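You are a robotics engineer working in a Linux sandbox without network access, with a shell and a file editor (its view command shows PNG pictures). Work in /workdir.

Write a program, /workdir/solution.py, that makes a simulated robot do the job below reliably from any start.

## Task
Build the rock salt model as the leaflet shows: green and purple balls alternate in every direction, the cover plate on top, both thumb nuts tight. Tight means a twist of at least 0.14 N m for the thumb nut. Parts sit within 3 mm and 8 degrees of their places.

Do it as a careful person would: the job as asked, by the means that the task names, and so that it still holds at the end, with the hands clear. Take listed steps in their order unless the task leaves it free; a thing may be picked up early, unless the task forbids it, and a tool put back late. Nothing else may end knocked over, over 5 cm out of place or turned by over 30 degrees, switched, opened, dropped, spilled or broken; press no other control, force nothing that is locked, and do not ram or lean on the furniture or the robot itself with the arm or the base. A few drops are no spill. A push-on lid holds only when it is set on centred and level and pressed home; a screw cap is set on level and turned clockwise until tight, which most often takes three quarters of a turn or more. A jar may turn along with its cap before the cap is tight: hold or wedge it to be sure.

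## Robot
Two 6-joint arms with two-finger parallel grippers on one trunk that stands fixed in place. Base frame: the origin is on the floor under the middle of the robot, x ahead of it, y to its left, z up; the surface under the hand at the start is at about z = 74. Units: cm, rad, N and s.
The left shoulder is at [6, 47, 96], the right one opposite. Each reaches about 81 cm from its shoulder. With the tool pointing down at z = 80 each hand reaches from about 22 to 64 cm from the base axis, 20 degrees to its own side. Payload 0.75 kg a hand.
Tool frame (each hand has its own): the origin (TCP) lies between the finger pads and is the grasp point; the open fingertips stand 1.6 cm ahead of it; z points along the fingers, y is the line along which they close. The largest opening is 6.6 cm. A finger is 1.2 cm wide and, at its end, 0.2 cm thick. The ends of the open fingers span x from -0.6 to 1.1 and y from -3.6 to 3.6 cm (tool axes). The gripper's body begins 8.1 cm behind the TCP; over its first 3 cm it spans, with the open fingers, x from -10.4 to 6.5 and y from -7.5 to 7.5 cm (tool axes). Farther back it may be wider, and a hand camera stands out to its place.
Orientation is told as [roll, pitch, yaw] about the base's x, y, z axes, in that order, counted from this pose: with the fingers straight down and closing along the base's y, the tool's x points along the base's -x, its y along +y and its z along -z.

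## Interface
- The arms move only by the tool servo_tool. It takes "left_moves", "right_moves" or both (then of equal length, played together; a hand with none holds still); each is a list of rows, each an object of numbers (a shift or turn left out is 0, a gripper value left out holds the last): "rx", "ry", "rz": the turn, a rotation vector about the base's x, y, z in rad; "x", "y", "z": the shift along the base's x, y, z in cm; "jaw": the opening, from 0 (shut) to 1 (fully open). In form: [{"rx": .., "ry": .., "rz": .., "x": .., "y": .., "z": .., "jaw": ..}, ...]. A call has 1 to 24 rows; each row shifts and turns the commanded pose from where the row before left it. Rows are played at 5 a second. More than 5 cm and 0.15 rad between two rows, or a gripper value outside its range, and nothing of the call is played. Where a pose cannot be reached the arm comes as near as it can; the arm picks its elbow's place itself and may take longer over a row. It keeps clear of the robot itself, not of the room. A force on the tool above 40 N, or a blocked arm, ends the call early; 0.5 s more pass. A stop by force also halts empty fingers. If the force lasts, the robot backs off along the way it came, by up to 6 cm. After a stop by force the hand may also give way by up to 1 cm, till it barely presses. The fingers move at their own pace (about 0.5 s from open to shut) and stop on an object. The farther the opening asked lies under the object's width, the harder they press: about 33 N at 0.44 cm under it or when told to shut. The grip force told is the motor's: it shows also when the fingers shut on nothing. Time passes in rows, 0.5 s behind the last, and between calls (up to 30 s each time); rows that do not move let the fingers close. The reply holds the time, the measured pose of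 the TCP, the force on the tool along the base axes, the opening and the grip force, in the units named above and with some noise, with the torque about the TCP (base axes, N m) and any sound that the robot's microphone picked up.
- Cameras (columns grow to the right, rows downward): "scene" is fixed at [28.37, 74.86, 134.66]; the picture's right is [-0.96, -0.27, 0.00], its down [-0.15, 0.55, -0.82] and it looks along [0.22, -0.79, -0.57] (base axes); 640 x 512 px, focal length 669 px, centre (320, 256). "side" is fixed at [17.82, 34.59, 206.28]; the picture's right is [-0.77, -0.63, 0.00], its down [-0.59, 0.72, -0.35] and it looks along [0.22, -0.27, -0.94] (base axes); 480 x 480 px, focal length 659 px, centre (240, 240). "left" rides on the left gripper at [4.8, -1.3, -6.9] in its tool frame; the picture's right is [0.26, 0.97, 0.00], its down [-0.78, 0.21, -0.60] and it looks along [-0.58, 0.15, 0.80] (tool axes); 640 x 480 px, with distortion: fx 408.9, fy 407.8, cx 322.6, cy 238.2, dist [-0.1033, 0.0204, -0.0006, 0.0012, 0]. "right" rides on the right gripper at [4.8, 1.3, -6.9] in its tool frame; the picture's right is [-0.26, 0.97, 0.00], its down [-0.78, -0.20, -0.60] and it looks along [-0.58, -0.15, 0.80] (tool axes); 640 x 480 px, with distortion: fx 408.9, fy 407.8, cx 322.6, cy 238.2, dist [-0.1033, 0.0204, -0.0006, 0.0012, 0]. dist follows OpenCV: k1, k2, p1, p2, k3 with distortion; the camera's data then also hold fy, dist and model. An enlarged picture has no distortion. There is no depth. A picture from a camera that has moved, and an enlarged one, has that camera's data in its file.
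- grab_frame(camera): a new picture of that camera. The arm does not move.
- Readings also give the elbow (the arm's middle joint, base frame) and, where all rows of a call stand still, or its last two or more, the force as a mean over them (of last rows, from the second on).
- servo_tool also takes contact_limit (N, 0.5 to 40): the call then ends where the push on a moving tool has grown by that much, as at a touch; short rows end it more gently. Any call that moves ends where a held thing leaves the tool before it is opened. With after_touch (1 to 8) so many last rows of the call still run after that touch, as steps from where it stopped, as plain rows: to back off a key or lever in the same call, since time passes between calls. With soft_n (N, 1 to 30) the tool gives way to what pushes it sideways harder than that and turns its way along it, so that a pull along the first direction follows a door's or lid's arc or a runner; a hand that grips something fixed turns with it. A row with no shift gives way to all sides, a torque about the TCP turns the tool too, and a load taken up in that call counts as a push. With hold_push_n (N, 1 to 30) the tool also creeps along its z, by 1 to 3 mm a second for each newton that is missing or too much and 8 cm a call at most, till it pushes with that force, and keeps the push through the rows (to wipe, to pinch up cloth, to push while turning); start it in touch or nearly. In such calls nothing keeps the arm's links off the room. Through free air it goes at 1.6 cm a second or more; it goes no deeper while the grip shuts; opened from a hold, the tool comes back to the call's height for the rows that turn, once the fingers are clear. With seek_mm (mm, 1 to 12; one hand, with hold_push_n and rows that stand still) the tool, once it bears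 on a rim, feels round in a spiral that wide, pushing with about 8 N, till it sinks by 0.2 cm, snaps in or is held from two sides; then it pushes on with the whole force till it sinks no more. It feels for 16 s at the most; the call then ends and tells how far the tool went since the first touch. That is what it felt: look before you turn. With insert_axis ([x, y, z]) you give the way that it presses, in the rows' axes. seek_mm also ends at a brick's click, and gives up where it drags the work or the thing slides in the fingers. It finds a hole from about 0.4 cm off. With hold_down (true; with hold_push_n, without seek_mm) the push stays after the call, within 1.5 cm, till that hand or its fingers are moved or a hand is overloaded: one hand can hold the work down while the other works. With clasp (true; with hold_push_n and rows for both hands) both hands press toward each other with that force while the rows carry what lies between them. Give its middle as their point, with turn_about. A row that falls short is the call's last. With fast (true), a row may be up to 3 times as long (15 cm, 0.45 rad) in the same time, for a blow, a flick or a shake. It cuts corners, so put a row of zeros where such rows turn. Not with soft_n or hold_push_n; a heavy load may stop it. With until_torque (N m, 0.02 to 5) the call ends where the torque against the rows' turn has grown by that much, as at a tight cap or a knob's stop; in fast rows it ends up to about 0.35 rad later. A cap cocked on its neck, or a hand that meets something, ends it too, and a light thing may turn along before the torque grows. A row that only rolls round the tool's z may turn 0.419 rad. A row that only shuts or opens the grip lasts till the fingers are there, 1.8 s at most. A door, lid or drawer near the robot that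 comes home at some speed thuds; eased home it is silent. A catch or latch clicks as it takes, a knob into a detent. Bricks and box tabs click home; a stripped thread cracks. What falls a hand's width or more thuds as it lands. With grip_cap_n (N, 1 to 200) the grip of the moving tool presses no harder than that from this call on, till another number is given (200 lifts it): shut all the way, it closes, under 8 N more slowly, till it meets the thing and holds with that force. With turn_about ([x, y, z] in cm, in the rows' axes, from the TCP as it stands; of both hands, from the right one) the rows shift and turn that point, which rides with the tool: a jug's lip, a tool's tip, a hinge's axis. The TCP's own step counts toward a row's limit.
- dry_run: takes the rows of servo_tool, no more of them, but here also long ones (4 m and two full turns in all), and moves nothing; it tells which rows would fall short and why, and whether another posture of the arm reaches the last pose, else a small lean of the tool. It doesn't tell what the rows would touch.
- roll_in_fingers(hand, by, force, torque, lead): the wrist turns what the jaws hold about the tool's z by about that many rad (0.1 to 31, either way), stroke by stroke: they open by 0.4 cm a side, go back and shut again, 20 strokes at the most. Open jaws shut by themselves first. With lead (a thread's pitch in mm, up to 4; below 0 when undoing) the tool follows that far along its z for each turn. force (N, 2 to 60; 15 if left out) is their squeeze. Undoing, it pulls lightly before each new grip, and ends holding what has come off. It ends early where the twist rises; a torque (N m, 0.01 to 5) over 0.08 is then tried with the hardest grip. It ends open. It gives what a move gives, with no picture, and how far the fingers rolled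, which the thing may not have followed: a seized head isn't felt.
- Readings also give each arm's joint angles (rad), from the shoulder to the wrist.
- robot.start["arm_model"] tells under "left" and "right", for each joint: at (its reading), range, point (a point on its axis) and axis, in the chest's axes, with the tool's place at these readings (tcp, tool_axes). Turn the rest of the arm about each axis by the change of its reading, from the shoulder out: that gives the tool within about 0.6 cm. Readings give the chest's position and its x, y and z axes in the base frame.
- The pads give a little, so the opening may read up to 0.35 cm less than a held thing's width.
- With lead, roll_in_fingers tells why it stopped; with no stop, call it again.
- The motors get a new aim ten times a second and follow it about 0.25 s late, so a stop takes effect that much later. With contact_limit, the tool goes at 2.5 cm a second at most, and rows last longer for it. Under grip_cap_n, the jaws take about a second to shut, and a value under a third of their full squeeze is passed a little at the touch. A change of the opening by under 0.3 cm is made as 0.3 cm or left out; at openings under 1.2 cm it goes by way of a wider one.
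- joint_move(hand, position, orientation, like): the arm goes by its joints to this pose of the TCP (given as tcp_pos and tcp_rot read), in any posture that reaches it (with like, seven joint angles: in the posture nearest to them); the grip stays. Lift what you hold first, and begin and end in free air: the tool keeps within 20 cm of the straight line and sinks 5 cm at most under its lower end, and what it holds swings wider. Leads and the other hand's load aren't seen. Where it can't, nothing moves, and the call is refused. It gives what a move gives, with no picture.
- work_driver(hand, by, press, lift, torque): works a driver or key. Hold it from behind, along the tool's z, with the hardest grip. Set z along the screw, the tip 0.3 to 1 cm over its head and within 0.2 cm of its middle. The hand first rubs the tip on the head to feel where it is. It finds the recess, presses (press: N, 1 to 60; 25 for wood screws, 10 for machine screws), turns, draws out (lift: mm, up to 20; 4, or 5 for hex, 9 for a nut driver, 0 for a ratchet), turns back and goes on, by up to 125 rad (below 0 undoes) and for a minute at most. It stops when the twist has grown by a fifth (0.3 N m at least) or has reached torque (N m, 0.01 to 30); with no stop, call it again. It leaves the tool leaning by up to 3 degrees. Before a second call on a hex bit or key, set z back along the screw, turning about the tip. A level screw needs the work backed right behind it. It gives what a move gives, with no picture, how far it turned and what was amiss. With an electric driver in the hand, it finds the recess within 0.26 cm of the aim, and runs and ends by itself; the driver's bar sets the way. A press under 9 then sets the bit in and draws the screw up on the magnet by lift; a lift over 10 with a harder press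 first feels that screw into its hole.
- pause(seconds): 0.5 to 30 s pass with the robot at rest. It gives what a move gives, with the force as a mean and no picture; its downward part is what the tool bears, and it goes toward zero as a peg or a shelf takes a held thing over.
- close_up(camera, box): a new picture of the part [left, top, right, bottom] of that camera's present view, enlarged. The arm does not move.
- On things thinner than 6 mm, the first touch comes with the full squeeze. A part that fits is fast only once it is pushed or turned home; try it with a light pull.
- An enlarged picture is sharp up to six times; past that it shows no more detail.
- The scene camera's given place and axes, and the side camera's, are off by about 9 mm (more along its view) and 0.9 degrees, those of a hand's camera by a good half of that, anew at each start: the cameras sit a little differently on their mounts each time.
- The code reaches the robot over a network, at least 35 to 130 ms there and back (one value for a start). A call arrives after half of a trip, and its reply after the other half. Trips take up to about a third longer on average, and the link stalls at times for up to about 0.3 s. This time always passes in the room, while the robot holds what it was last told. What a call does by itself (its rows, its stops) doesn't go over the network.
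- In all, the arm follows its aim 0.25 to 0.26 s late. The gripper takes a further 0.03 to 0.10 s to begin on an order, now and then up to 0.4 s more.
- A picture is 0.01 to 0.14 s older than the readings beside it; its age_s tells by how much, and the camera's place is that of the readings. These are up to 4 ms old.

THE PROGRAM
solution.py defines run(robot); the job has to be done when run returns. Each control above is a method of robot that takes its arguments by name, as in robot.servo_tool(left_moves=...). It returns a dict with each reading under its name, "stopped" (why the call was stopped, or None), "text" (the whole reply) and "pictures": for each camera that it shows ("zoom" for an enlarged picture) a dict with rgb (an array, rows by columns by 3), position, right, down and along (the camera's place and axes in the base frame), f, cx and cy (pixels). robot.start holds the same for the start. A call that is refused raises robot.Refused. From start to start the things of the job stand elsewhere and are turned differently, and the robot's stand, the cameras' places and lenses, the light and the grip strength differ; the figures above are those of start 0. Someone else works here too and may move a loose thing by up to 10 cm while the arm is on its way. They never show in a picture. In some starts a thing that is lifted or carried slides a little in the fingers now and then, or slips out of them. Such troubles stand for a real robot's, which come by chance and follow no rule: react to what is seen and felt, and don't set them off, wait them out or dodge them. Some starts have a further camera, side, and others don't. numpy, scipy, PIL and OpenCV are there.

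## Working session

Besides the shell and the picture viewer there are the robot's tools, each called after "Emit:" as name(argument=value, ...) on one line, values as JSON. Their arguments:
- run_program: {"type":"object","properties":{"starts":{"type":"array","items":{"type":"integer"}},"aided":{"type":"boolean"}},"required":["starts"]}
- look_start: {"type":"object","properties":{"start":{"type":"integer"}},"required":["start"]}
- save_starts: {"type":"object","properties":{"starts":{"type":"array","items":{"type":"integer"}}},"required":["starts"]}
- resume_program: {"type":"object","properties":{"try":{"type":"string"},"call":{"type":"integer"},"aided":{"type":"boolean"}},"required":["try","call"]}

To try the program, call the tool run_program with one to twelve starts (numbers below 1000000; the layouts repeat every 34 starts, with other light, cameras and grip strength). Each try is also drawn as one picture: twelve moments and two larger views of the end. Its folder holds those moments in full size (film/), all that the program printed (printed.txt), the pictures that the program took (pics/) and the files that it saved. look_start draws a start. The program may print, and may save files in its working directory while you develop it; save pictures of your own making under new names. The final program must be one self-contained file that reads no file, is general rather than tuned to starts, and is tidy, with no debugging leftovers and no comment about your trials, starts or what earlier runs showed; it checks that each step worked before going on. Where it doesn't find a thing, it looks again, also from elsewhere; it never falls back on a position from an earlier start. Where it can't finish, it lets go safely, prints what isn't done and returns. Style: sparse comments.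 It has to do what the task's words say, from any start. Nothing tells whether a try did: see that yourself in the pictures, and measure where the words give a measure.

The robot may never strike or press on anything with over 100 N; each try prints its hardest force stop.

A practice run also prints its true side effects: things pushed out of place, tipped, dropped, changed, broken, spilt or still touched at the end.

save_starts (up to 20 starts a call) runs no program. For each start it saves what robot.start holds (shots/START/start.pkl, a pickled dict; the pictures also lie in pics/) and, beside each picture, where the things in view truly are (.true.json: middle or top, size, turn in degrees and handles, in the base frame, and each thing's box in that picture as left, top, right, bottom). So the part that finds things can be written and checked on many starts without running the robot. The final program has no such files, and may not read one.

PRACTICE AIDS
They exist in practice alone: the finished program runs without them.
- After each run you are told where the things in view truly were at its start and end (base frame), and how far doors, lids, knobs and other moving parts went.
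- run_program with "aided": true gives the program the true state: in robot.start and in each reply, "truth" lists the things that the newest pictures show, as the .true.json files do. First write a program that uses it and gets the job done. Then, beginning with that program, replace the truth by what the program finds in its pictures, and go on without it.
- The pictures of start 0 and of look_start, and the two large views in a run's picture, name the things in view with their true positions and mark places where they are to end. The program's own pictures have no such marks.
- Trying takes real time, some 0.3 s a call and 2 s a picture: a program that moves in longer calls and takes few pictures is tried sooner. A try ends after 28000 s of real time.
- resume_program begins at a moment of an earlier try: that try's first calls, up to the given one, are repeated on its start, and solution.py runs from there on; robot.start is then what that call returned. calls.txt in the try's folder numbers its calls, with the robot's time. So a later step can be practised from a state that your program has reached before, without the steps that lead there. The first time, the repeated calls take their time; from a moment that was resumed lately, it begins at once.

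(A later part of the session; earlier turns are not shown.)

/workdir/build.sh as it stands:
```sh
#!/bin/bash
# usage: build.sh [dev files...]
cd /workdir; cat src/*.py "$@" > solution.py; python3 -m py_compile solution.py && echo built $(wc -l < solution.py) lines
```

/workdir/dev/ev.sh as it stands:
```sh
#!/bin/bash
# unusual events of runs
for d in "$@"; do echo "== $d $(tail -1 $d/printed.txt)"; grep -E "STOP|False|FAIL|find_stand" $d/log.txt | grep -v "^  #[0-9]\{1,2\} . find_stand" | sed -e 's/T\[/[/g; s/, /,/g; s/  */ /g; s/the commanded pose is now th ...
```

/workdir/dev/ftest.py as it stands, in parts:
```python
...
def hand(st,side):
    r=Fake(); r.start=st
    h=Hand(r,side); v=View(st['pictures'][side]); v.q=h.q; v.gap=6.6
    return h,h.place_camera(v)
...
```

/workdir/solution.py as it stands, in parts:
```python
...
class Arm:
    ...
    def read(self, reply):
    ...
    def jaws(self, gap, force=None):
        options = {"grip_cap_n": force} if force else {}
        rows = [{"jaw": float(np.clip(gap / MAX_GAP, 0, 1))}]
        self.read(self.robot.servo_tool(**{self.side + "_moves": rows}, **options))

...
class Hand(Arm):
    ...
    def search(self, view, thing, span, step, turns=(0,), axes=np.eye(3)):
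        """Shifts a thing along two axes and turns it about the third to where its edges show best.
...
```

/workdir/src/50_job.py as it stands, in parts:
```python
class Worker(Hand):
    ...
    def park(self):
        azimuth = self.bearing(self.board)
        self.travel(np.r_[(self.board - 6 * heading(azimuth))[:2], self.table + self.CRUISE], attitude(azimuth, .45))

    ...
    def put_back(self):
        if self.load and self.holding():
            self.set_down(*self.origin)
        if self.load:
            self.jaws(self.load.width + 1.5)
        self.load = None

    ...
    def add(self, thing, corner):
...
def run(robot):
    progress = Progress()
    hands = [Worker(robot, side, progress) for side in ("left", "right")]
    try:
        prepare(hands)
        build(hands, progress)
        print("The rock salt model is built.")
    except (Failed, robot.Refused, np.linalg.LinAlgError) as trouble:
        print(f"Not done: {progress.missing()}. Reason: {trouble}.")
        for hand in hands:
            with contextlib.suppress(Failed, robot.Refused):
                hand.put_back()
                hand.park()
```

Emit:
run_program(starts=[438,439,440,441,442,443,444,445,446,447,448,449], aided=true)

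```text
start 438: the program ran to its end; ended at 1855 s after 1104 calls; force stops 0; side effects: none; picture: runs/059_start438/film.png
truly, at the start (base frame, cm): sodium ball middle [43.5, -17.9, 76.3], turned -73.0 degrees; sodium ball middle [39.3, -25.4, 76.3], turned -73.0 degrees; chloride ball middle [45.2, -23.6, 77.2], turned -73.0 degrees; chloride ball middle [41.7, -12.2, 77.2], turned -73.0 degrees; sodium ball middle [35.8, -14.0, 76.3], turned -73.0 degrees; sodium ball middle [56.3, 15.1, 76.3], turned -111.0 degrees; chloride ball middle [37.5, -19.7, 77.2], turned -73.0 degrees; chloride ball middle [58.4, 20.7, 77.2], turned -111.0 degrees; sodium ball middle [50.5, 17.3, 76.3], turned -111.0 degrees; sodium ball middle [52.6, 22.9, 76.3], turned -111.0 degrees; chloride ball middle [60.6, 26.3, 77.2], turned -111.0 degrees; chloride ball middle [54.8, 28.5, 77.2], turned -111.0 degrees; cover plate middle [62.2, -18.3, 76.0], turned -89.0 degrees; thumb nut middle [62.1, -11.9, 75.5], turned 91.0 degrees; thumb nut middle [62.2, -24.7, 75.5], turned 91.0 degrees; peg board middle [40.5, -18.8, 75.1], turned -73.0 degrees
truly, at the end (base frame, cm): sodium ball middle [53.4, -0.3, 83.9], turned -15.0 degrees; sodium ball middle [53.4, -0.4, 77.8], turned -35.0 degrees; chloride ball middle [53.4, -0.3, 80.8], turned -17.0 degrees; chloride ball middle [50.1, -0.4, 83.9], turned -26.0 degrees; sodium ball middle [50.2, -0.4, 80.9], turned -27.0 degrees; sodium ball middle [50.0, 2.9, 83.9], turned -145.0 degrees; chloride ball middle [50.1, -0.4, 77.8], turned -26.0 degrees; chloride ball middle [53.3, 3.0, 83.9], turned -154.0 degrees; sodium ball middle [53.4, 2.9, 80.9], turned -152.0 degrees; sodium ball middle [50.0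, 2.9, 77.8], turned -155.0 degrees; chloride ball middle [50.0, 2.9, 80.8], turned -155.0 degrees; chloride ball middle [53.4, 3.0, 77.8], turned -152.0 degrees; cover plate middle [51.7, 1.3, 86.3], turned 2.0 degrees; thumb nut middle [53.3, 3.0, 87.4], turned 60.0 degrees; thumb nut middle [50.1, -0.5, 87.4], turned 66.0 degrees; peg board middle [54.9, 22.0, 75.1], turned -111.0 degrees
The rock salt model is built.

start 439: the program ran to its end; ended at 1932 s after 1158 calls; force stops 0; side effects: none; picture: runs/059_start439/film.png
truly, at the start (base frame, cm): sodium ball middle [48.4, -20.2, 76.3], turned -106.0 degrees; sodium ball middle [40.8, -24.3, 76.3], turned -106.0 degrees; chloride ball middle [46.7, -26.0, 77.2], turned -106.0 degrees; chloride ball middle [50.1, -14.5, 77.2], turned -106.0 degrees; sodium ball middle [44.1, -12.7, 76.3], turned -106.0 degrees; sodium ball middle [38.6, 13.9, 76.3], turned -125.0 degrees; chloride ball middle [42.4, -18.5, 77.2], turned -106.0 degrees; chloride ball middle [42.0, 18.8, 77.2], turned -125.0 degrees; sodium ball middle [33.5, 17.4, 76.3], turned -125.0 degrees; sodium ball middle [36.9, 22.4, 76.3], turned -125.0 degrees; chloride ball middle [45.4, 23.8, 77.2], turned -125.0 degrees; chloride ball middle [40.3, 27.3, 77.2], turned -125.0 degrees; cover plate middle [65.2, -17.2, 76.0], turned -94.0 degrees; thumb nut middle [65.6, -10.9, 75.5], turned 86.0 degrees; thumb nut middle [64.7, -23.6, 75.5], turned 86.0 degrees; peg board middle [45.4, -19.4, 75.1], turned -106.0 degrees
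truly, at the end (base frame, cm): sodium ball middle [50.2, -0.4, 80.9], turned -68.0 degrees; sodium ball middle [53.5, -0.8, 77.8], turned -74.0 degrees; chloride ball middle [50.2, -0.5, 77.8], turned -67.0 degrees; chloride ball middle [50.2, -0.4, 83.9], turned -66.0 degrees; sodium ball middle [53.6, -0.8, 83.9], turned -100.0 degrees; sodium ball middle [50.5, 2.9, 83.9], turned -175.0 degrees; chloride ball middle [53.6, -0.8, 80.8], turned -72.0 degrees; chloride ball middle [50.6, 2.9, 80.8], turned -174.0 degrees; sodium ball middle [53.9, 2.5, 80.9], turned -173.0 degrees; sodium ball middle [50.6, 2.8, 77.8], turned -176.0 degrees; chloride ball middle [53.8, 2.5, 83.9], turned -174.0 degrees; chloride ball middle [53.9, 2.4, 77.8], turned -172.0 degrees; cover plate middle [52.0, 1.0, 86.3], turned -7.0 degrees; thumb nut middle [50.2, -0.5, 87.4], turned 26.0 degrees; thumb nut middle [53.9, 2.5, 87.4], turned 60.0 degrees; peg board middle [45.3, -19.6, 75.1], turned -106.0 degrees
The rock salt model is built.

start 440: the program ran to its end; ended at 1761 s after 1013 calls; force stops 0; side effects: none; picture: runs/059_start440/film.png
truly, at the start (base frame, cm): sodium ball middle [51.5, -16.6, 76.3], turned -93.0 degrees; sodium ball middle [45.0, -22.3, 76.3], turned -93.0 degrees; chloride ball middle [51.2, -22.6, 77.2], turned -93.0 degrees; chloride ball middle [51.7, -10.6, 77.2], turned -93.0 degrees; sodium ball middle [45.6, -10.3, 76.3], turned -93.0 degrees; sodium ball middle [52.3, 14.2, 76.3], turned -125.0 degrees; chloride ball middle [45.3, -16.3, 77.2], turned -93.0 degrees; chloride ball middle [55.7, 19.2, 77.2], turned -125.0 degrees; sodium ball middle [47.2, 17.8, 76.3], turned -125.0 degrees; sodium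 ball middle [50.6, 22.7, 76.3], turned -125.0 degrees; chloride ball middle [59.2, 24.1, 77.2], turned -125.0 degrees; chloride ball middle [54.1, 27.6, 77.2], turned -125.0 degrees; cover plate middle [66.0, -20.7, 76.0], turned -69.0 degrees; thumb nut middle [63.6, -14.7, 75.5], turned 111.0 degrees; thumb nut middle [68.3, -26.7, 75.5], turned 111.0 degrees; wash bottle middle [47.5, -40.0, 78.2], turned -99.0 degrees
truly, at the end (base frame, cm): sodium ball middle [53.4, -0.6, 83.9], turned -53.0 degrees; sodium ball middle [53.4, -0.6, 77.8], turned -56.0 degrees; chloride ball middle [53.4, -0.6, 80.8], turned -53.0 degrees; chloride ball middle [50.1, -0.6, 83.9], turned -67.0 degrees; sodium ball middle [50.0, -0.7, 80.9], turned -47.0 degrees; sodium ball middle [50.1, 2.7, 83.9], turned -146.0 degrees; chloride ball middle [50.1, -0.6, 77.8], turned -48.0 degrees; chloride ball middle [50.0, 2.7, 80.8], turned -170.0 degrees; sodium ball middle [50.1, 2.8, 77.8], turned -170.0 degrees; sodium ball middle [53.4, 2.7, 80.9], turned -166.0 degrees; chloride ball middle [53.5, 2.7, 83.9], turned -168.0 degrees; chloride ball middle [53.4, 2.7, 77.8], turned -168.0 degrees; cover plate middle [51.7, 1.1, 86.3], turned 0.0 degrees; thumb nut middle [50.1, -0.6, 87.4], turned 72.0 degrees; thumb nut middle [53.4, 2.7, 87.4], turned 108.0 degrees; peg board middle [48.0, -16.7, 75.1], turned -92.0 degrees
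The rock salt model is built.

start 441: the program ran to its end; ended at 1832 s after 1054 calls; force stops 0; side effects: none; picture: runs/059_start441/film.png
truly, at the start (base frame, cm): sodium ball middle [56.0, -22.1, 76.3], turned -77.0 degrees; sodium ball middle [51.4, -29.3, 76.3], turned -77.0 degrees; chloride ball middle [57.4, -27.9, 77.2], turned -77.0 degrees; chloride ball middle [54.7, -16.2, 77.2], turned -77.0 degrees; sodium ball middle [48.6, -17.7, 76.3], turned -77.0 degrees; sodium ball middle [52.0, 16.0, 76.3], turned -112.0 degrees; chloride ball middle [50.0, -23.5, 77.2], turned -77.0 degrees; chloride ball middle [54.2, 21.6, 77.2], turned -112.0 degrees; sodium ball middle [46.3, 18.3, 76.3], turned -112.0 degrees; sodium ball middle [48.5, 23.8, 76.3], turned -112.0 degrees; chloride ball middle [56.5, 27.1, 77.2], turned -112.0 degrees; chloride ball middle [50.7, 29.4, 77.2], turned -112.0 degrees; cover plate middle [67.1, -21.1, 76.0], turned -99.0 degrees; thumb nut middle [68.1, -14.8, 75.5], turned 81.0 degrees; thumb nut middle [66.2, -27.5, 75.5], turned 81.0 degrees; wash bottle middle [47.5, -40.0, 78.2], turned -99.0 degrees
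truly, at the end (base frame, cm): sodium ball middle [53.3, -0.5, 83.9], turned -28.0 degrees; sodium ball middle [53.3, -0.5, 77.8], turned -21.0 degrees; chloride ball middle [53.3, -0.5, 80.8], turned -30.0 degrees; chloride ball middle [50.0, -0.6, 83.9], turned -30.0 degrees; sodium ball middle [49.9, -0.6, 80.9], turned -30.0 degrees; sodium ball middle [50.0, 2.8, 83.9], turned -158.0 degrees; chloride ball middle [50.0, -0.5, 77.8], turned -29.0 degrees; chloride ball middle [53.3, 2.8, 83.9], turned -154.0 degrees; sodium ball middle [53.3, 2.8, 80.9], turned -153.0 degrees; sodium ball middle [49.9, 2.8, 77.8], turned -157.0 degrees; chloride ball middle [49.9, 2.8, 80.8], turned -154.0 degrees; chloride ball middle [53.3, 2.8, 77.8], turned -161.0 degrees; cover plate middle [51.6, 1.1, 86.3], turned 1.0 degrees; thumb nut middle [53.3, 2.8, 87.4], turned 58.0 degrees; thumb nut middle [50.0, -0.6, 87.4], turned 98.0 degrees; peg board middle [52.5, -23.3, 75.1], turned -76.0 degrees
The rock salt model is built.

start 442: the program ran to its end; ended at 1776 s after 1062 calls; force stops 0; side effects: none; picture: runs/059_start442/film.png
truly, at the start (base frame, cm): sodium ball middle [49.5, -15.9, 76.3], turned -92.0 degrees; sodium ball middle [43.2, -21.7, 76.3], turned -92.0 degrees; chloride ball middle [49.4, -21.9, 77.2], turned -92.0 degrees; chloride ball middle [49.7, -9.9, 77.2], turned -92.0 degrees; sodium ball middle [43.5, -9.7, 76.3], turned -92.0 degrees; sodium ball middle [49.5, 18.7, 76.3], turned -108.0 degrees; chloride ball middle [43.3, -15.7, 77.2], turned -92.0 degrees; chloride ball middle [51.4, 24.4, 77.2], turned -108.0 degrees; sodium ball middle [43.6, 20.6, 76.3], turned -108.0 degrees; sodium ball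 middle [45.5, 26.3, 76.3], turned -108.0 degrees; chloride ball middle [53.2, 30.1, 77.2], turned -108.0 degrees; chloride ball middle [47.3, 32.0, 77.2], turned -108.0 degrees; cover plate middle [65.3, -24.9, 76.0], turned -72.0 degrees; thumb nut middle [63.3, -18.8, 75.5], turned 108.0 degrees; thumb nut middle [67.2, -31.0, 75.5], turned 108.0 degrees; lattice stand middle [51.5, 1.0, 80.9], turned -90.0 degrees
truly, at the end (base frame, cm): sodium ball middle [53.4, -0.3, 83.9], turned -59.0 degrees; sodium ball middle [53.4, -0.3, 77.8], turned -50.0 degrees; chloride ball middle [53.4, -0.3, 80.8], turned -43.0 degrees; chloride ball middle [50.0, -0.5, 83.9], turned -52.0 degrees; sodium ball middle [50.0, -0.4, 80.9], turned -27.0 degrees; sodium ball middle [50.0, 2.9, 83.9], turned -151.0 degrees; chloride ball middle [50.1, -0.5, 77.8], turned -42.0 degrees; chloride ball middle [53.2, 3.0, 83.9], turned -150.0 degrees; sodium ball middle [53.2, 3.1, 80.9], turned -148.0 degrees; sodium ball middle [50.0, 2.9, 77.8], turned -151.0 degrees; chloride ball middle [50.0, 2.9, 80.8], turned -151.0 degrees; chloride ball middle [53.3, 3.0, 77.8], turned -156.0 degrees; cover plate middle [51.6, 1.3, 86.3], turned 2.0 degrees; thumb nut middle [50.1, -0.4, 87.4], turned 119.0 degrees; thumb nut middle [53.3, 3.0, 87.4], turned 96.0 degrees; peg board middle [46.3, -16.2, 75.1], turned -91.0 degrees
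The rock salt model is built.

start 443: the program ran to its end; ended at 1841 s after 1058 calls; force stops 0; side effects: none; picture: runs/059_start443/film.png
truly, at the start (base frame, cm): sodium ball middle [56.1, -21.9, 76.3], turned -99.0 degrees; sodium ball middle [49.1, -26.8, 76.3], turned -99.0 degrees; chloride ball middle [55.2, -27.8, 77.2], turned -99.0 degrees; chloride ball middle [57.1, -15.9, 77.2], turned -99.0 degrees; sodium ball middle [51.0, -14.9, 76.3], turned -99.0 degrees; sodium ball middle [46.6, 17.4, 76.3], turned -121.0 degrees; chloride ball middle [50.0, -20.9, 77.2], turned -99.0 degrees; chloride ball middle [49.7, 22.5, 77.2], turned -121.0 degrees; sodium ball middle [41.3, 20.6, 76.3], turned -121.0 degrees; sodium ball middle [44.4, 25.7, 76.3], turned -121.0 degrees; chloride ball middle [52.8, 27.6, 77.2], turned -121.0 degrees; chloride ball middle [47.6, 30.9, 77.2], turned -121.0 degrees; cover plate middle [67.4, -18.9, 76.0], turned -95.0 degrees; thumb nut middle [68.0, -12.5, 75.5], turned 85.0 degrees; thumb nut middle [66.8, -25.2, 75.5], turned 85.0 degrees; wash bottle middle [47.5, -40.0, 78.2], turned -99.0 degrees
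truly, at the end (base frame, cm): sodium ball middle [53.5, -0.4, 83.9], turned -44.0 degrees; sodium ball middle [53.4, -0.5, 77.8], turned -42.0 degrees; chloride ball middle [53.4, -0.5, 80.8], turned -41.0 degrees; chloride ball middle [50.0, -0.6, 83.9], turned -52.0 degrees; sodium ball middle [50.1, -0.5, 80.9], turned -51.0 degrees; sodium ball middle [50.0, 2.8, 83.9], turned -163.0 degrees; chloride ball middle [50.0, -0.6, 77.8], turned -50.0 degrees; chloride ball middle [50.0, 2.8, 80.8], turned -165.0 degrees; sodium ball middle [53.3, 2.9, 80.9], turned -165.0 degrees; sodium ball middle [49.9, 2.8, 77.8], turned -164.0 degrees; chloride ball middle [53.3, 2.9, 83.9], turned -165.0 degrees; chloride ball middle [53.4, 2.9, 77.8], turned -169.0 degrees; cover plate middle [51.6, 1.2, 86.3], turned 1.0 degrees; thumb nut middle [53.3, 2.9, 87.4], turned 50.0 degrees; thumb nut middle [50.1, -0.6, 87.4], turned 75.0 degrees; peg board middle [52.7, -21.7, 75.1], turned -98.0 degrees
The rock salt model is built.

start 444: the program ran to its end; ended at 1859 s after 1093 calls; force stops 0; side effects: none; picture: runs/059_start444/film.png
truly, at the start (base frame, cm): sodium ball middle [52.9, -20.7, 76.3], turned -75.0 degrees; sodium ball middle [48.5, -28.1, 76.3], turned -75.0 degrees; chloride ball middle [54.4, -26.5, 77.2], turned -75.0 degrees; chloride ball middle [51.3, -14.9, 77.2], turned -75.0 degrees; sodium ball middle [45.3, -16.5, 76.3], turned -75.0 degrees; sodium ball middle [51.9, 13.9, 76.3], turned -81.0 degrees; chloride ball middle [46.9, -22.3, 77.2], turned -75.0 degrees; chloride ball middle [51.0, 19.9, 77.2], turned -81.0 degrees; sodium ball middle [45.8, 13.0, 76.3], turned -81.0 degrees; sodium ball middle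 [44.9, 19.0, 76.3], turned -81.0 degrees; chloride ball middle [50.2, 25.8, 77.2], turned -81.0 degrees; chloride ball middle [44.0, 24.9, 77.2], turned -81.0 degrees; cover plate middle [64.8, -23.7, 76.0], turned -87.0 degrees; thumb nut middle [64.4, -17.3, 75.5], turned 93.0 degrees; thumb nut middle [65.2, -30.1, 75.5], turned 93.0 degrees; peg board middle [48.0, 19.4, 75.1], turned -81.0 degrees
truly, at the end (base frame, cm): sodium ball middle [53.5, -0.3, 83.9], turned -28.0 degrees; sodium ball middle [53.5, -0.4, 77.8], turned -23.0 degrees; chloride ball middle [53.5, -0.3, 80.8], turned -15.0 degrees; chloride ball middle [50.2, -0.5, 83.9], turned -29.0 degrees; sodium ball middle [50.1, -0.5, 80.9], turned -29.0 degrees; sodium ball middle [50.1, 2.8, 83.9], turned -104.0 degrees; chloride ball middle [50.2, -0.5, 77.8], turned -29.0 degrees; chloride ball middle [53.4, 3.0, 83.9], turned -122.0 degrees; sodium ball middle [53.5, 3.0, 80.9], turned -121.0 degrees; sodium ball middle [50.0, 2.9, 77.8], turned -122.0 degrees; chloride ball middle [50.1, 2.8, 80.8], turned -124.0 degrees; chloride ball middle [53.4, 3.0, 77.8], turned -121.0 degrees; cover plate middle [51.8, 1.3, 86.3], turned 2.0 degrees; thumb nut middle [50.2, -0.5, 87.4], turned 75.0 degrees; thumb nut middle [53.4, 3.0, 87.4], turned 98.0 degrees; peg board middle [49.6, -21.9, 75.1], turned -74.0 degrees
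The rock salt model is built.

start 445: the program ran to its end; ended at 1855 s after 1114 calls; force stops 0; side effects: none; picture: runs/059_start445/film.png
truly, at the start (base frame, cm): sodium ball middle [52.6, -19.6, 76.3], turned -64.0 degrees; sodium ball middle [49.6, -27.7, 76.3], turned -64.0 degrees; chloride ball middle [55.2, -25.0, 77.2], turned -64.0 degrees; chloride ball middle [50.0, -14.2, 77.2], turned -64.0 degrees; sodium ball middle [44.4, -16.9, 76.3], turned -64.0 degrees; sodium ball middle [52.7, 16.6, 76.3], turned -67.0 degrees; chloride ball middle [47.0, -22.3, 77.2], turned -64.0 degrees; chloride ball middle [50.4, 22.1, 77.2], turned -67.0 degrees; sodium ball middle [47.0, 14.2, 76.3], turned -67.0 degrees; sodium ball middle [44.7, 19.7, 76.3], turned -67.0 degrees; chloride ball middle [48.1, 27.6, 77.2], turned -67.0 degrees; chloride ball middle [42.3, 25.2, 77.2], turned -67.0 degrees; cover plate middle [65.2, -17.9, 76.0], turned -97.0 degrees; thumb nut middle [65.9, -11.6, 75.5], turned 83.0 degrees; thumb nut middle [64.4, -24.3, 75.5], turned 83.0 degrees; lattice stand middle [51.5, 1.0, 80.9], turned -90.0 degrees
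truly, at the end (base frame, cm): sodium ball middle [53.3, -1.1, 83.9], turned -24.0 degrees; sodium ball middle [53.3, -1.1, 77.8], turned -23.0 degrees; chloride ball middle [53.3, -1.1, 80.8], turned -26.0 degrees; chloride ball middle [49.9, -0.9, 83.9], turned -23.0 degrees; sodium ball middle [50.0, -0.9, 80.9], turned -24.0 degrees; sodium ball middle [50.2, 2.4, 83.9], turned -117.0 degrees; chloride ball middle [50.0, -1.0, 77.8], turned -22.0 degrees; chloride ball middle [53.5, 2.2, 83.9], turned -114.0 degrees; sodium ball middle [53.6, 2.2, 80.9], turned -113.0 degrees; sodium ball middle [50.2, 2.5, 77.8], turned -118.0 degrees; chloride ball middle [50.2, 2.4, 80.8], turned -116.0 degrees; chloride ball middle [53.6, 2.2, 77.8], turned -114.0 degrees; cover plate middle [51.8, 0.7, 86.3], turned -4.0 degrees; thumb nut middle [53.6, 2.2, 87.4], turned 0.0 degrees; thumb nut middle [50.0, -0.9, 87.4], turned 26.0 degrees; peg board middle [49.6, -21.5, 75.1], turned -64.0 degrees
The rock salt model is built.

start 446: the program ran to its end; ended at 1791 s after 1098 calls; force stops 0; side effects: none; picture: runs/059_start446/film.png
truly, at the start (base frame, cm): sodium ball middle [52.2, -24.1, 76.3], turned -129.0 degrees; sodium ball middle [43.6, -24.9, 76.3], turned -129.0 degrees; chloride ball middle [48.4, -28.8, 77.2], turned -129.0 degrees; chloride ball middle [55.9, -19.4, 77.2], turned -129.0 degrees; sodium ball middle [51.1, -15.5, 76.3], turned -129.0 degrees; sodium ball middle [52.8, 18.2, 76.3], turned -79.0 degrees; chloride ball middle [47.3, -20.2, 77.2], turned -129.0 degrees; chloride ball middle [51.6, 24.1, 77.2], turned -79.0 degrees; sodium ball middle [46.7, 17.0, 76.3], turned -79.0 degrees; sodium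 ball middle [45.5, 22.8, 76.3], turned -79.0 degrees; chloride ball middle [50.4, 29.9, 77.2], turned -79.0 degrees; chloride ball middle [44.4, 28.7, 77.2], turned -79.0 degrees; cover plate middle [66.0, -18.6, 76.0], turned -90.0 degrees; thumb nut middle [66.0, -12.2, 75.5], turned 90.0 degrees; thumb nut middle [66.0, -25.0, 75.5], turned 90.0 degrees; lattice stand middle [51.5, 1.0, 80.9], turned -90.0 degrees
truly, at the end (base frame, cm): sodium ball middle [50.3, -0.4, 80.9], turned -79.0 degrees; sodium ball middle [53.5, -0.2, 77.8], turned -83.0 degrees; chloride ball middle [50.2, -0.5, 77.8], turned -79.0 degrees; chloride ball middle [50.1, -0.4, 83.9], turned -78.0 degrees; sodium ball middle [53.5, -0.2, 83.9], turned -81.0 degrees; sodium ball middle [50.0, 2.9, 83.9], turned -119.0 degrees; chloride ball middle [53.6, -0.2, 80.8], turned -79.0 degrees; chloride ball middle [53.3, 3.1, 83.9], turned -119.0 degrees; sodium ball middle [53.4, 3.1, 80.9], turned -120.0 degrees; sodium ball middle [50.0, 2.9, 77.8], turned -124.0 degrees; chloride ball middle [50.0, 2.9, 80.8], turned -121.0 degrees; chloride ball middle [53.4, 3.1, 77.8], turned -117.0 degrees; cover plate middle [51.7, 1.4, 86.3], turned 3.0 degrees; thumb nut middle [53.4, 3.1, 87.4], turned 53.0 degrees; thumb nut middle [50.2, -0.4, 87.4], turned 37.0 degrees; peg board middle [49.3, -22.6, 75.1], turned -129.0 degrees
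The rock salt model is built.

start 447: the program ran to its end; ended at 1954 s after 1193 calls; force stops 0; side effects: none; picture: runs/059_start447/film.png
truly, at the start (base frame, cm): sodium ball middle [50.2, -21.1, 76.3], turned -87.0 degrees; sodium ball middle [44.3, -27.4, 76.3], turned -87.0 degrees; chloride ball middle [50.5, -27.1, 77.2], turned -87.0 degrees; chloride ball middle [49.9, -15.1, 77.2], turned -87.0 degrees; sodium ball middle [43.7, -15.5, 76.3], turned -87.0 degrees; sodium ball middle [56.2, 20.2, 76.3], turned -80.0 degrees; chloride ball middle [44.0, -21.5, 77.2], turned -87.0 degrees; chloride ball middle [55.2, 26.1, 77.2], turned -80.0 degrees; sodium ball middle [50.1, 19.1, 76.3], turned -80.0 degrees; sodium ball middle [49.1, 25.0, 76.3], turned -80.0 degrees; chloride ball middle [54.1, 32.0, 77.2], turned -80.0 degrees; chloride ball middle [48.0, 30.9, 77.2], turned -80.0 degrees; cover plate middle [62.9, -20.4, 76.0], turned -67.0 degrees; thumb nut middle [60.4, -14.6, 75.5], turned 113.0 degrees; thumb nut middle [65.5, -26.3, 75.5], turned 113.0 degrees; peg board middle [47.1, -21.3, 75.1], turned -87.0 degrees
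truly, at the end (base frame, cm): sodium ball middle [54.4, 0.2, 83.9], turned -43.0 degrees; sodium ball middle [54.4, 0.2, 77.8], turned -53.0 degrees; chloride ball middle [54.4, 0.3, 80.8], turned -45.0 degrees; chloride ball middle [51.1, 0.4, 83.9], turned -46.0 degrees; sodium ball middle [51.1, 0.4, 80.9], turned -46.0 degrees; sodium ball middle [51.3, 3.8, 83.9], turned -130.0 degrees; chloride ball middle [51.1, 0.4, 77.8], turned -47.0 degrees; chloride ball middle [54.7, 3.6, 83.9], turned -128.0 degrees; sodium ball middle [54.6, 3.6, 80.9], turned -133.0 degrees; sodium ball middle [51.3, 3.8, 77.8], turned -64.0 degrees; chloride ball middle [51.3, 3.7, 80.8], turned -128.0 degrees; chloride ball middle [54.6, 3.6, 77.8], turned -133.0 degrees; cover plate middle [52.9, 2.0, 86.3], turned -4.0 degrees; thumb nut middle [51.1, 0.4, 87.4], turned 69.0 degrees; thumb nut middle [54.6, 3.6, 87.4], turned 125.0 degrees; peg board middle [46.9, -21.5, 75.1], turned -87.0 degrees
The rock salt model is built.

start 448: the program ran to its end; ended at 1875 s after 1134 calls; force stops 0; side effects: none; picture: runs/059_start448/film.png
truly, at the start (base frame, cm): sodium ball middle [54.3, -18.0, 76.3], turned -100.0 degrees; sodium ball middle [47.1, -22.9, 76.3], turned -100.0 degrees; chloride ball middle [53.2, -23.9, 77.2], turned -100.0 degrees; chloride ball middle [55.3, -12.1, 77.2], turned -100.0 degrees; sodium ball middle [49.2, -11.0, 76.3], turned -100.0 degrees; sodium ball middle [57.0, 17.1, 76.3], turned -111.0 degrees; chloride ball middle [48.2, -16.9, 77.2], turned -100.0 degrees; chloride ball middle [59.2, 22.7, 77.2], turned -111.0 degrees; sodium ball middle [51.3, 19.4, 76.3], turned -111.0 degrees; sodium ball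 middle [53.5, 25.0, 76.3], turned -111.0 degrees; chloride ball middle [61.4, 28.3, 77.2], turned -111.0 degrees; chloride ball middle [55.7, 30.6, 77.2], turned -111.0 degrees; cover plate middle [68.7, -18.0, 76.0], turned -94.0 degrees; thumb nut middle [69.2, -11.6, 75.5], turned 86.0 degrees; thumb nut middle [68.2, -24.4, 75.5], turned 86.0 degrees; wash bottle middle [47.5, -40.0, 78.2], turned -99.0 degrees
truly, at the end (base frame, cm): sodium ball middle [53.3, -0.5, 83.9], turned -57.0 degrees; sodium ball middle [49.8, -0.6, 80.9], turned -44.0 degrees; chloride ball middle [53.2, -0.6, 80.8], turned -54.0 degrees; chloride ball middle [49.9, -0.6, 83.9], turned -73.0 degrees; sodium ball middle [53.3, -0.5, 77.8], turned -57.0 degrees; sodium ball middle [49.9, 2.7, 83.9], turned -154.0 degrees; chloride ball middle [50.0, -0.6, 77.8], turned -53.0 degrees; chloride ball middle [49.9, 2.7, 80.8], turned -155.0 degrees; sodium ball middle [49.9, 2.7, 77.8], turned -159.0 degrees; chloride ball middle [53.2, 2.8, 83.9], turned -153.0 degrees; chloride ball middle [53.2, 2.7, 77.8], turned -153.0 degrees; cover plate middle [51.5, 1.1, 86.3], turned 0.0 degrees; thumb nut middle [53.2, 2.8, 87.4], turned 42.0 degrees; thumb nut middle [49.9, -0.6, 87.4], turned 80.0 degrees; peg board middle [51.0, -17.6, 75.1], turned -100.0 degrees; peg board middle [55.9, 23.9, 75.1], turned -111.0 degrees
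The rock salt model is built.

start 449: the program ran to its end; ended at 1740 s after 1050 calls; force stops 0; side effects: none; picture: runs/059_start449/film.png
truly, at the start (base frame, cm): sodium ball middle [50.5, -18.2, 76.3], turned -76.0 degrees; sodium ball middle [45.9, -25.5, 76.3], turned -76.0 degrees; chloride ball middle [51.9, -24.0, 77.2], turned -76.0 degrees; chloride ball middle [49.0, -12.4, 77.2], turned -76.0 degrees; sodium ball middle [43.0, -13.9, 76.3], turned -76.0 degrees; sodium ball middle [55.6, 18.2, 76.3], turned -55.0 degrees; chloride ball middle [44.4, -19.7, 77.2], turned -76.0 degrees; chloride ball middle [52.2, 23.1, 77.2], turned -55.0 degrees; sodium ball middle [50.6, 14.6, 76.3], turned -55.0 degrees; sodium ball middle [47.1, 19.5, 76.3], turned -55.0 degrees; chloride ball middle [48.7, 28.0, 77.2], turned -55.0 degrees; chloride ball middle [43.6, 24.4, 77.2], turned -55.0 degrees; cover plate middle [65.7, -14.2, 76.0], turned -84.0 degrees; thumb nut middle [65.0, -7.9, 75.5], turned 96.0 degrees; thumb nut middle [66.4, -20.6, 75.5], turned 96.0 degrees; peg board middle [47.5, -19.0, 75.1], turned -76.0 degrees
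truly, at the end (base frame, cm): sodium ball middle [53.5, -0.3, 83.9], turned -47.0 degrees; sodium ball middle [53.5, -0.3, 77.8], turned -28.0 degrees; chloride ball middle [53.5, -0.3, 80.8], turned -28.0 degrees; chloride ball middle [50.2, -0.4, 83.9], turned -25.0 degrees; sodium ball middle [50.1, -0.4, 80.9], turned -26.0 degrees; sodium ball middle [50.0, 2.9, 83.9], turned -97.0 degrees; chloride ball middle [50.2, -0.5, 77.8], turned -27.0 degrees; chloride ball middle [53.3, 3.1, 83.9], turned -96.0 degrees; sodium ball middle [53.4, 3.1, 80.9], turned -97.0 degrees; sodium ball middle [50.0, 2.9, 77.8], turned -98.0 degrees; chloride ball middle [50.0, 2.9, 80.8], turned -98.0 degrees; chloride ball middle [53.4, 3.0, 77.8], turned -96.0 degrees; cover plate middle [51.7, 1.3, 86.3], turned 2.0 degrees; thumb nut middle [53.3, 3.1, 87.4], turned -20.0 degrees; thumb nut middle [50.1, -0.4, 87.4], turned 70.0 degrees; peg board middle [49.2, 21.7, 75.1], turned -55.0 degrees
The rock salt model is built.
```

```bash
cd /workdir; cp -r src dev/src_059; N=6 W=110 bash dev/ev.sh runs/059_*; for r in 447 439; do echo == $r; grep -E " L h |tighten|nip_up|straddle" runs/059_start$r/log.txt | sed -e 's/T\[/[/g; s/, /,/g; s/  */ /g' | awk '{k=$0; sub(/.*\|/,"",k); if(k!=last || !/ L h /) print; last=k}' | cut -c1-110 | head -44; done
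```

```text
== runs/059_start438 The rock salt model is built.
 #766 STOP stopped in row 17 (right hand): the held thing left the tool; 
 #767 r sight_load False grip [0.17 0. 0.63] lean [0.06 3.73] q 0.91 gap 0.07 at [ 2.31 -8.34 16.39] [53.4,3.0
 #767 r thread False
== runs/059_start439 The rock salt model is built.
 #400 r locate False [ 66.56 -12.1 76.18] [65.8,-13.9,75.8] y93 t32
 #401 r pick False (20,44) gap 3.61
 #835 r pick False (9,37) gap 3.59
== runs/059_start440 The rock salt model is built.
== runs/059_start441 The rock salt model is built.
 #414 r sight_stand False q 0.00 [51.82 1.07 75.73 -0. ]
 #418 r find_stand [52.02 1.11 75.69 -0.01]
== runs/059_start442 The rock salt model is built.
== runs/059_start443 The rock salt model is built.
== runs/059_start444 The rock salt model is built.
 #770 r locate False [ 65.33 -17.73 76.09] [65.3,-20.2,75.5] y91 t0
 #770 r pick False (19,30) gap 3.58
 #1090 r nip_up (False,[73,96])
== runs/059_start445 The rock salt model is built.
== runs/059_start446 The rock salt model is built.
== runs/059_start447 The rock salt model is built.
 #855 r sight_stand False q 0.27 [52.94 -0.84 75.85 -0.02]
 #859 r find_stand [54.33 0.61 75.85 -0.03]
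== runs/059_start448 The rock salt model is built.
 #97 r pick False (0,36) gap 3.91
== runs/059_start449 The rock salt model is built.
== 447
#447 CHECK l tighten ((1,1),)
#447 l tighten ((1,1),31)
 #454 l straddle True
 #487 l L h 1.91 tw [17,2,14,22] [53.2,2.7,87.9] y101 t0|[51.5,1.0,86.3] y0 t0
 #505 l L h 1.87 tw [17,8,14,24] [53.2,2.9,87.8] y-56 t0|[51.6,1.1,86.3] y1 t0
 #523 l L h 1.84 tw [18,10,10,18] [53.2,2.9,87.8] y167 t0|[51.6,1.2,86.3] y2 t0
 #586 l L h 1.73 tw [20,5,12,22] [53.3,3.0,87.7] y-8 t0|[51.7,1.2,86.3] y2 t0
 #595 l L h 1.71 tw [16,0,15,27] [53.3,3.0,87.7] y-95 t0|[51.6,1.2,86.3] y2 t0
 #622 l L h 1.64 tw [16,4,15,22] [53.3,3.0,87.6] y34 t0|[51.7,1.2,86.3] y2 t0
 #631 l L h 1.62 tw [14,8,18,22] [53.3,3.0,87.6] y-51 t0|[51.7,1.3,86.3] y3 t0
 #676 l L h 1.54 tw [20,4,15,20] [53.3,3.2,87.5] y-50 t0|[51.8,1.4,86.3] y4 t0
 #685 l L h 1.52 tw [20,7,11,21] [53.7,3.4,87.5] y-143 t0|[52.0,1.6,86.3] y1 t0
 #701 l L h 1.50 tw [17,6,16,20] [53.7,3.4,87.5] y124 t0|[52.0,1.7,86.3] y1 t0
 #738 l L h 1.48 tw [18,8,17,23] [53.8,3.5,87.5] y33 t0|[52.2,1.8,86.3] y2 t0
 #747 l L h 1.46 tw [10,9,18,21] [53.9,3.7,87.4] y-58 t0|[52.3,2.0,86.3] y1 t0
 #770 l L h 1.44 tw [14,1,16,28] [54.3,4.0,87.4] y-147 t0|[52.7,2.4,86.3] y0 t0
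 #802 l L h 1.40 tw [37,13,33,31] [54.3,4.0,87.4] y152 t0|[52.7,2.4,86.3] y-1 t0
#811 l nip_up [152,114]
 #822 l nip_up (True,[139,114])
#822 l nip_up [139,114]
 #835 l nip_up (True,[128,113])
 #837 l tighten (True,'[54.3,4.0,87.4] y128 t0')
#889 CHECK r tighten ((-1,-1),)
#889 r tighten ((-1,-1),31)
 #897 r straddle True
 #923 r L h 1.88 tw [15,2,12,17] [51.0,0.7,87.9] y59 t0|[52.7,2.4,86.3] y0 t0
 #959 r L h 1.81 tw [22,5,16,22] [51.0,0.7,87.8] y62 t0|[52.7,2.4,86.3] y-1 t0
 #1094 r L h 1.50 tw [13,5,13,20] [51.0,0.6,87.5] y167 t0|[52.7,2.3,86.3] y-1 t0
 #1121 r L h 1.44 tw [11,7,18,22] [51.0,0.6,87.4] y-105 t0|[52.8,2.3,86.3] y-1 t0
 #1130 r L h 1.42 tw [16,4,8,20] [51.1,0.5,87.4] y165 t0|[52.8,2.2,86.3] y-2 t0
 #1139 r L h 1.41 tw [20,12,21,26] [51.1,0.5,87.4] y115 t0|[52.8,2.2,86.3] y-3 t0
 #1148 r L h 1.39 tw [35,11,28,32] [51.1,0.5,87.4] y109 t0|[52.9,2.1,86.3] y-3 t0
 #1166 r L h 1.39 tw [34,22,28,36] [51.1,0.4,87.4] y105 t0|[52.9,2.0,86.3] y-4 t0
#1166 r nip_up [109,128]
 #1177 r nip_up (True,[88,129])
#1177 r nip_up [88,129]
 #1190 r nip_up (True,[73,129])
 #1192 r tighten (True,'[51.1,0.4,87.4] y69 t0')
== 439
#431 CHECK l tighten ((1,1),)
#431 l tighten ((1,1),31)
 #437 l straddle True
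 #463 l L h 1.90 tw [18,5,17,26] [53.2,2.7,87.9] y76 t0|[51.5,1.0,86.3] y0 t0
 #679 l L h 1.51 tw [20,1,18,20] [53.3,2.7,87.5] y123 t0|[51.5,1.0,86.3] y-1 t0
 #688 l L h 1.49 tw [21,6,12,26] [53.3,2.7,87.5] y34 t0|[51.6,1.0,86.3] y-1 t0
 #697 l L h 1.47 tw [22,3,16,24] [53.4,2.7,87.4] y-56 t0|[51.6,1.1,86.3] y-1 t0
 #706 l L h 1.45 tw [20,4,14,19] [53.5,2.8,87.4] y-145 t0|[51.7,1.2,86.3] y-3 t0
 #715 l L h 1.43 tw [23,2,20,29] [53.7,2.9,87.4] y126 t0|[51.8,1.3,86.3] y-4 t0
#783 l nip_up [100,96]
 #796 l nip_up (True,[76,96])
#796 l nip_up [76,96]
 #807 l nip_up (True,[66,96])
 #809 l tighten (True,'[53.7,2.9,87.4] y62 t0')
#865 CHECK r tighten ((-1,-1),)
#865 r tighten ((-1,-1),31)
 #871 r straddle True
 #897 r L h 1.91 tw [17,8,18,19] [50.1,-0.3,87.9] y16 t0|[51.9,1.3,86.3] y-4 t0
 #1086 r L h 1.49 tw [18,7,12,21] [50.1,-0.3,87.5] y-75 t0|[51.9,1.2,86.3] y-4 t0
 #1095 r L h 1.48 tw [14,6,14,20] [50.2,-0.4,87.4] y-165 t0|[52.0,1.1,86.3] y-6 t0
 #1104 r L h 1.46 tw [12,4,14,30] [50.2,-0.5,87.4] y105 t0|[52.0,1.0,86.3] y-6 t0
#1131 r nip_up [74,66]
 #1144 r nip_up (True,[51,66])
#1144 r nip_up [51,66]
 #1155 r nip_up (True,[33,67])
 #1157 r tighten (True,'[50.2,-0.5,87.4] y26 t0')
```

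```bash
cd /workdir; python3 - <<'EOF'
f='src/50_job.py'; s=open(f).read()
s=s.replace("except (Failed, robot.Refused, np.linalg.LinAlgError) as trouble:","except (Failed, robot.Refused, ValueError, cv2.error) as trouble:")
s=s.replace("""                hand.put_back()
                hand.park()
""","""                hand.put_back()
                hand.jaws(hand.gap + 1)
                hand.park()
""")
open(f,'w').write(s)
EOF
./build.sh; python3 - <<'EOF'
import ast,re,collections
src=open('/workdir/solution.py').read(); t=ast.parse(src)
print('long',[i+1 for i,l in enumerate(src.split('\n')) if len(l)>120])
loads=collections.Counter()
for n in ast.walk(t):
    if isinstance(n,ast.Name) and isinstance(n.ctx,ast.Load): loads[n.id]+=1
    if isinstance(n,ast.Attribute) and isinstance(n.ctx,ast.Load): loads[n.attr]+=1
defs=set()
for n in ast.walk(t):
    if isinstance(n,(ast.FunctionDef,ast.ClassDef)): defs.add(n.name)
    if isinstance(n,ast.Name) and isinstance(n.ctx,ast.Store): defs.add(n.id)
    if isinstance(n,ast.Attribute) and isinstance(n.ctx,ast.Store): defs.add(n.attr)
print('unused',[d for d in defs if not loads[d]])
for fn in [n for n in ast.walk(t) if isinstance(n,ast.FunctionDef)]:
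    used={x.id for x in ast.walk(fn) if isinstance(x,ast.Name) and isinstance(x.ctx,ast.Load)}
    st={x.id for x in ast.walk(fn) if isinstance(x,ast.Name) and isinstance(x.ctx,ast.Store)}|{a.arg for a in fn.args.args}
    u=st-used-{'_','self'}
    if u: print(fn.name,u)
print([l.strip() for l in src.split('\n') if '#' in l])
print([l.strip() for l in src.split('\n') if re.search(r'print|open\(|truth|time\.',l)])
EOF
grep -h "grip_force\|grip force" -r runs/059_start438/printed.txt | head -2; for d in runs/059_*; do grep -E "nip_up \(" $d/log.txt | sed -e 's/.*nip_up //; s/, /,/g' | tr '\n' ' '; grep -E "^#[0-9]+ . nip_up" $d/log.txt | sed -n '1p;3p' | sed -e 's/.*nip_up //; s/, /,/g' | tr '\n' ' '; echo; done
```

```text
built 1633 lines
long []
unused ['_', 'run']
['# joint offsets, sag of three joints, shift and lean of the base, shift and turn of the camera', 'FREE = .55  # how far it drops onto a rod before the thread takes', "# The ways it can lie: upright, upside down, on its band, on band and boss. Its axes and its middle's height.", "# The fingertips' lowest corner in the tool frame when the hand leans forward, and when it leans back.", '# A bore that shows from none of these places leans away from the robot.', "# The plate and the nuts are reached over the emptied peg board, where there is room for the gripper's body.", '# Seen edge-on, the whole top would fit any one straight edge, so such turns are left out.', '# The plate will hide the stand, so the stand is sighted first, from the same posture.']
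['print("The rock salt model is built.")', 'print(f"Not done: {progress.missing()}. Reason: {trouble}.")']
(True,[76,89]) (True,[58,89]) (True,[86,58]) (True,[64,58]) [98,90] [108,58] 
(True,[76,96]) (True,[66,96]) (True,[51,66]) (True,[33,67]) [100,96] [74,66] 
(True,[128,109]) (True,[107,109]) (True,[88,108]) (True,[72,108]) [147,109] [101,108] 
(True,[57,80]) (True,[56,79]) (True,[107,58]) (True,[97,57]) [75,80] [118,58] 
(True,[103,106]) (True,[94,106]) (True,[117,94]) (True,[117,94]) [115,106] [140,94] 
(True,[66,83]) (True,[48,83]) (True,[91,48]) (True,[74,49]) [89,84] [114,49] 
(True,[113,90]) (True,[96,90]) (True,[73,96]) (False,[73,96]) [137,91] [97,96] 
(True,[17,83]) (True,[3,83]) (True,[49,4]) (True,[30,4]) [38,84] [66,4] 
(True,[65,86]) (True,[50,86]) (True,[54,50]) (True,[34,50]) [84,87] [69,50] 
(True,[139,114]) (True,[128,113]) (True,[88,129]) (True,[73,129]) [152,114] [109,128] 
(True,[62,85]) (True,[41,85]) (True,[99,42]) (True,[80,42]) [82,86] [120,41] 
(True,[-6,93]) (True,[-23,93]) (True,[89,-24]) (True,[68,-22]) [12,94] [110,-23] 
```

```bash
cd /workdir && ./build.sh && wc -l solution.py && python -m py_compile solution.py && md5sum solution.py && ls runs | tail -5
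```

```text
built 1633 lines
1633 solution.py
df4b23dede0efc5746455a53f268dbf6  solution.py
059_start445
059_start446
059_start447
059_start448
059_start449
```

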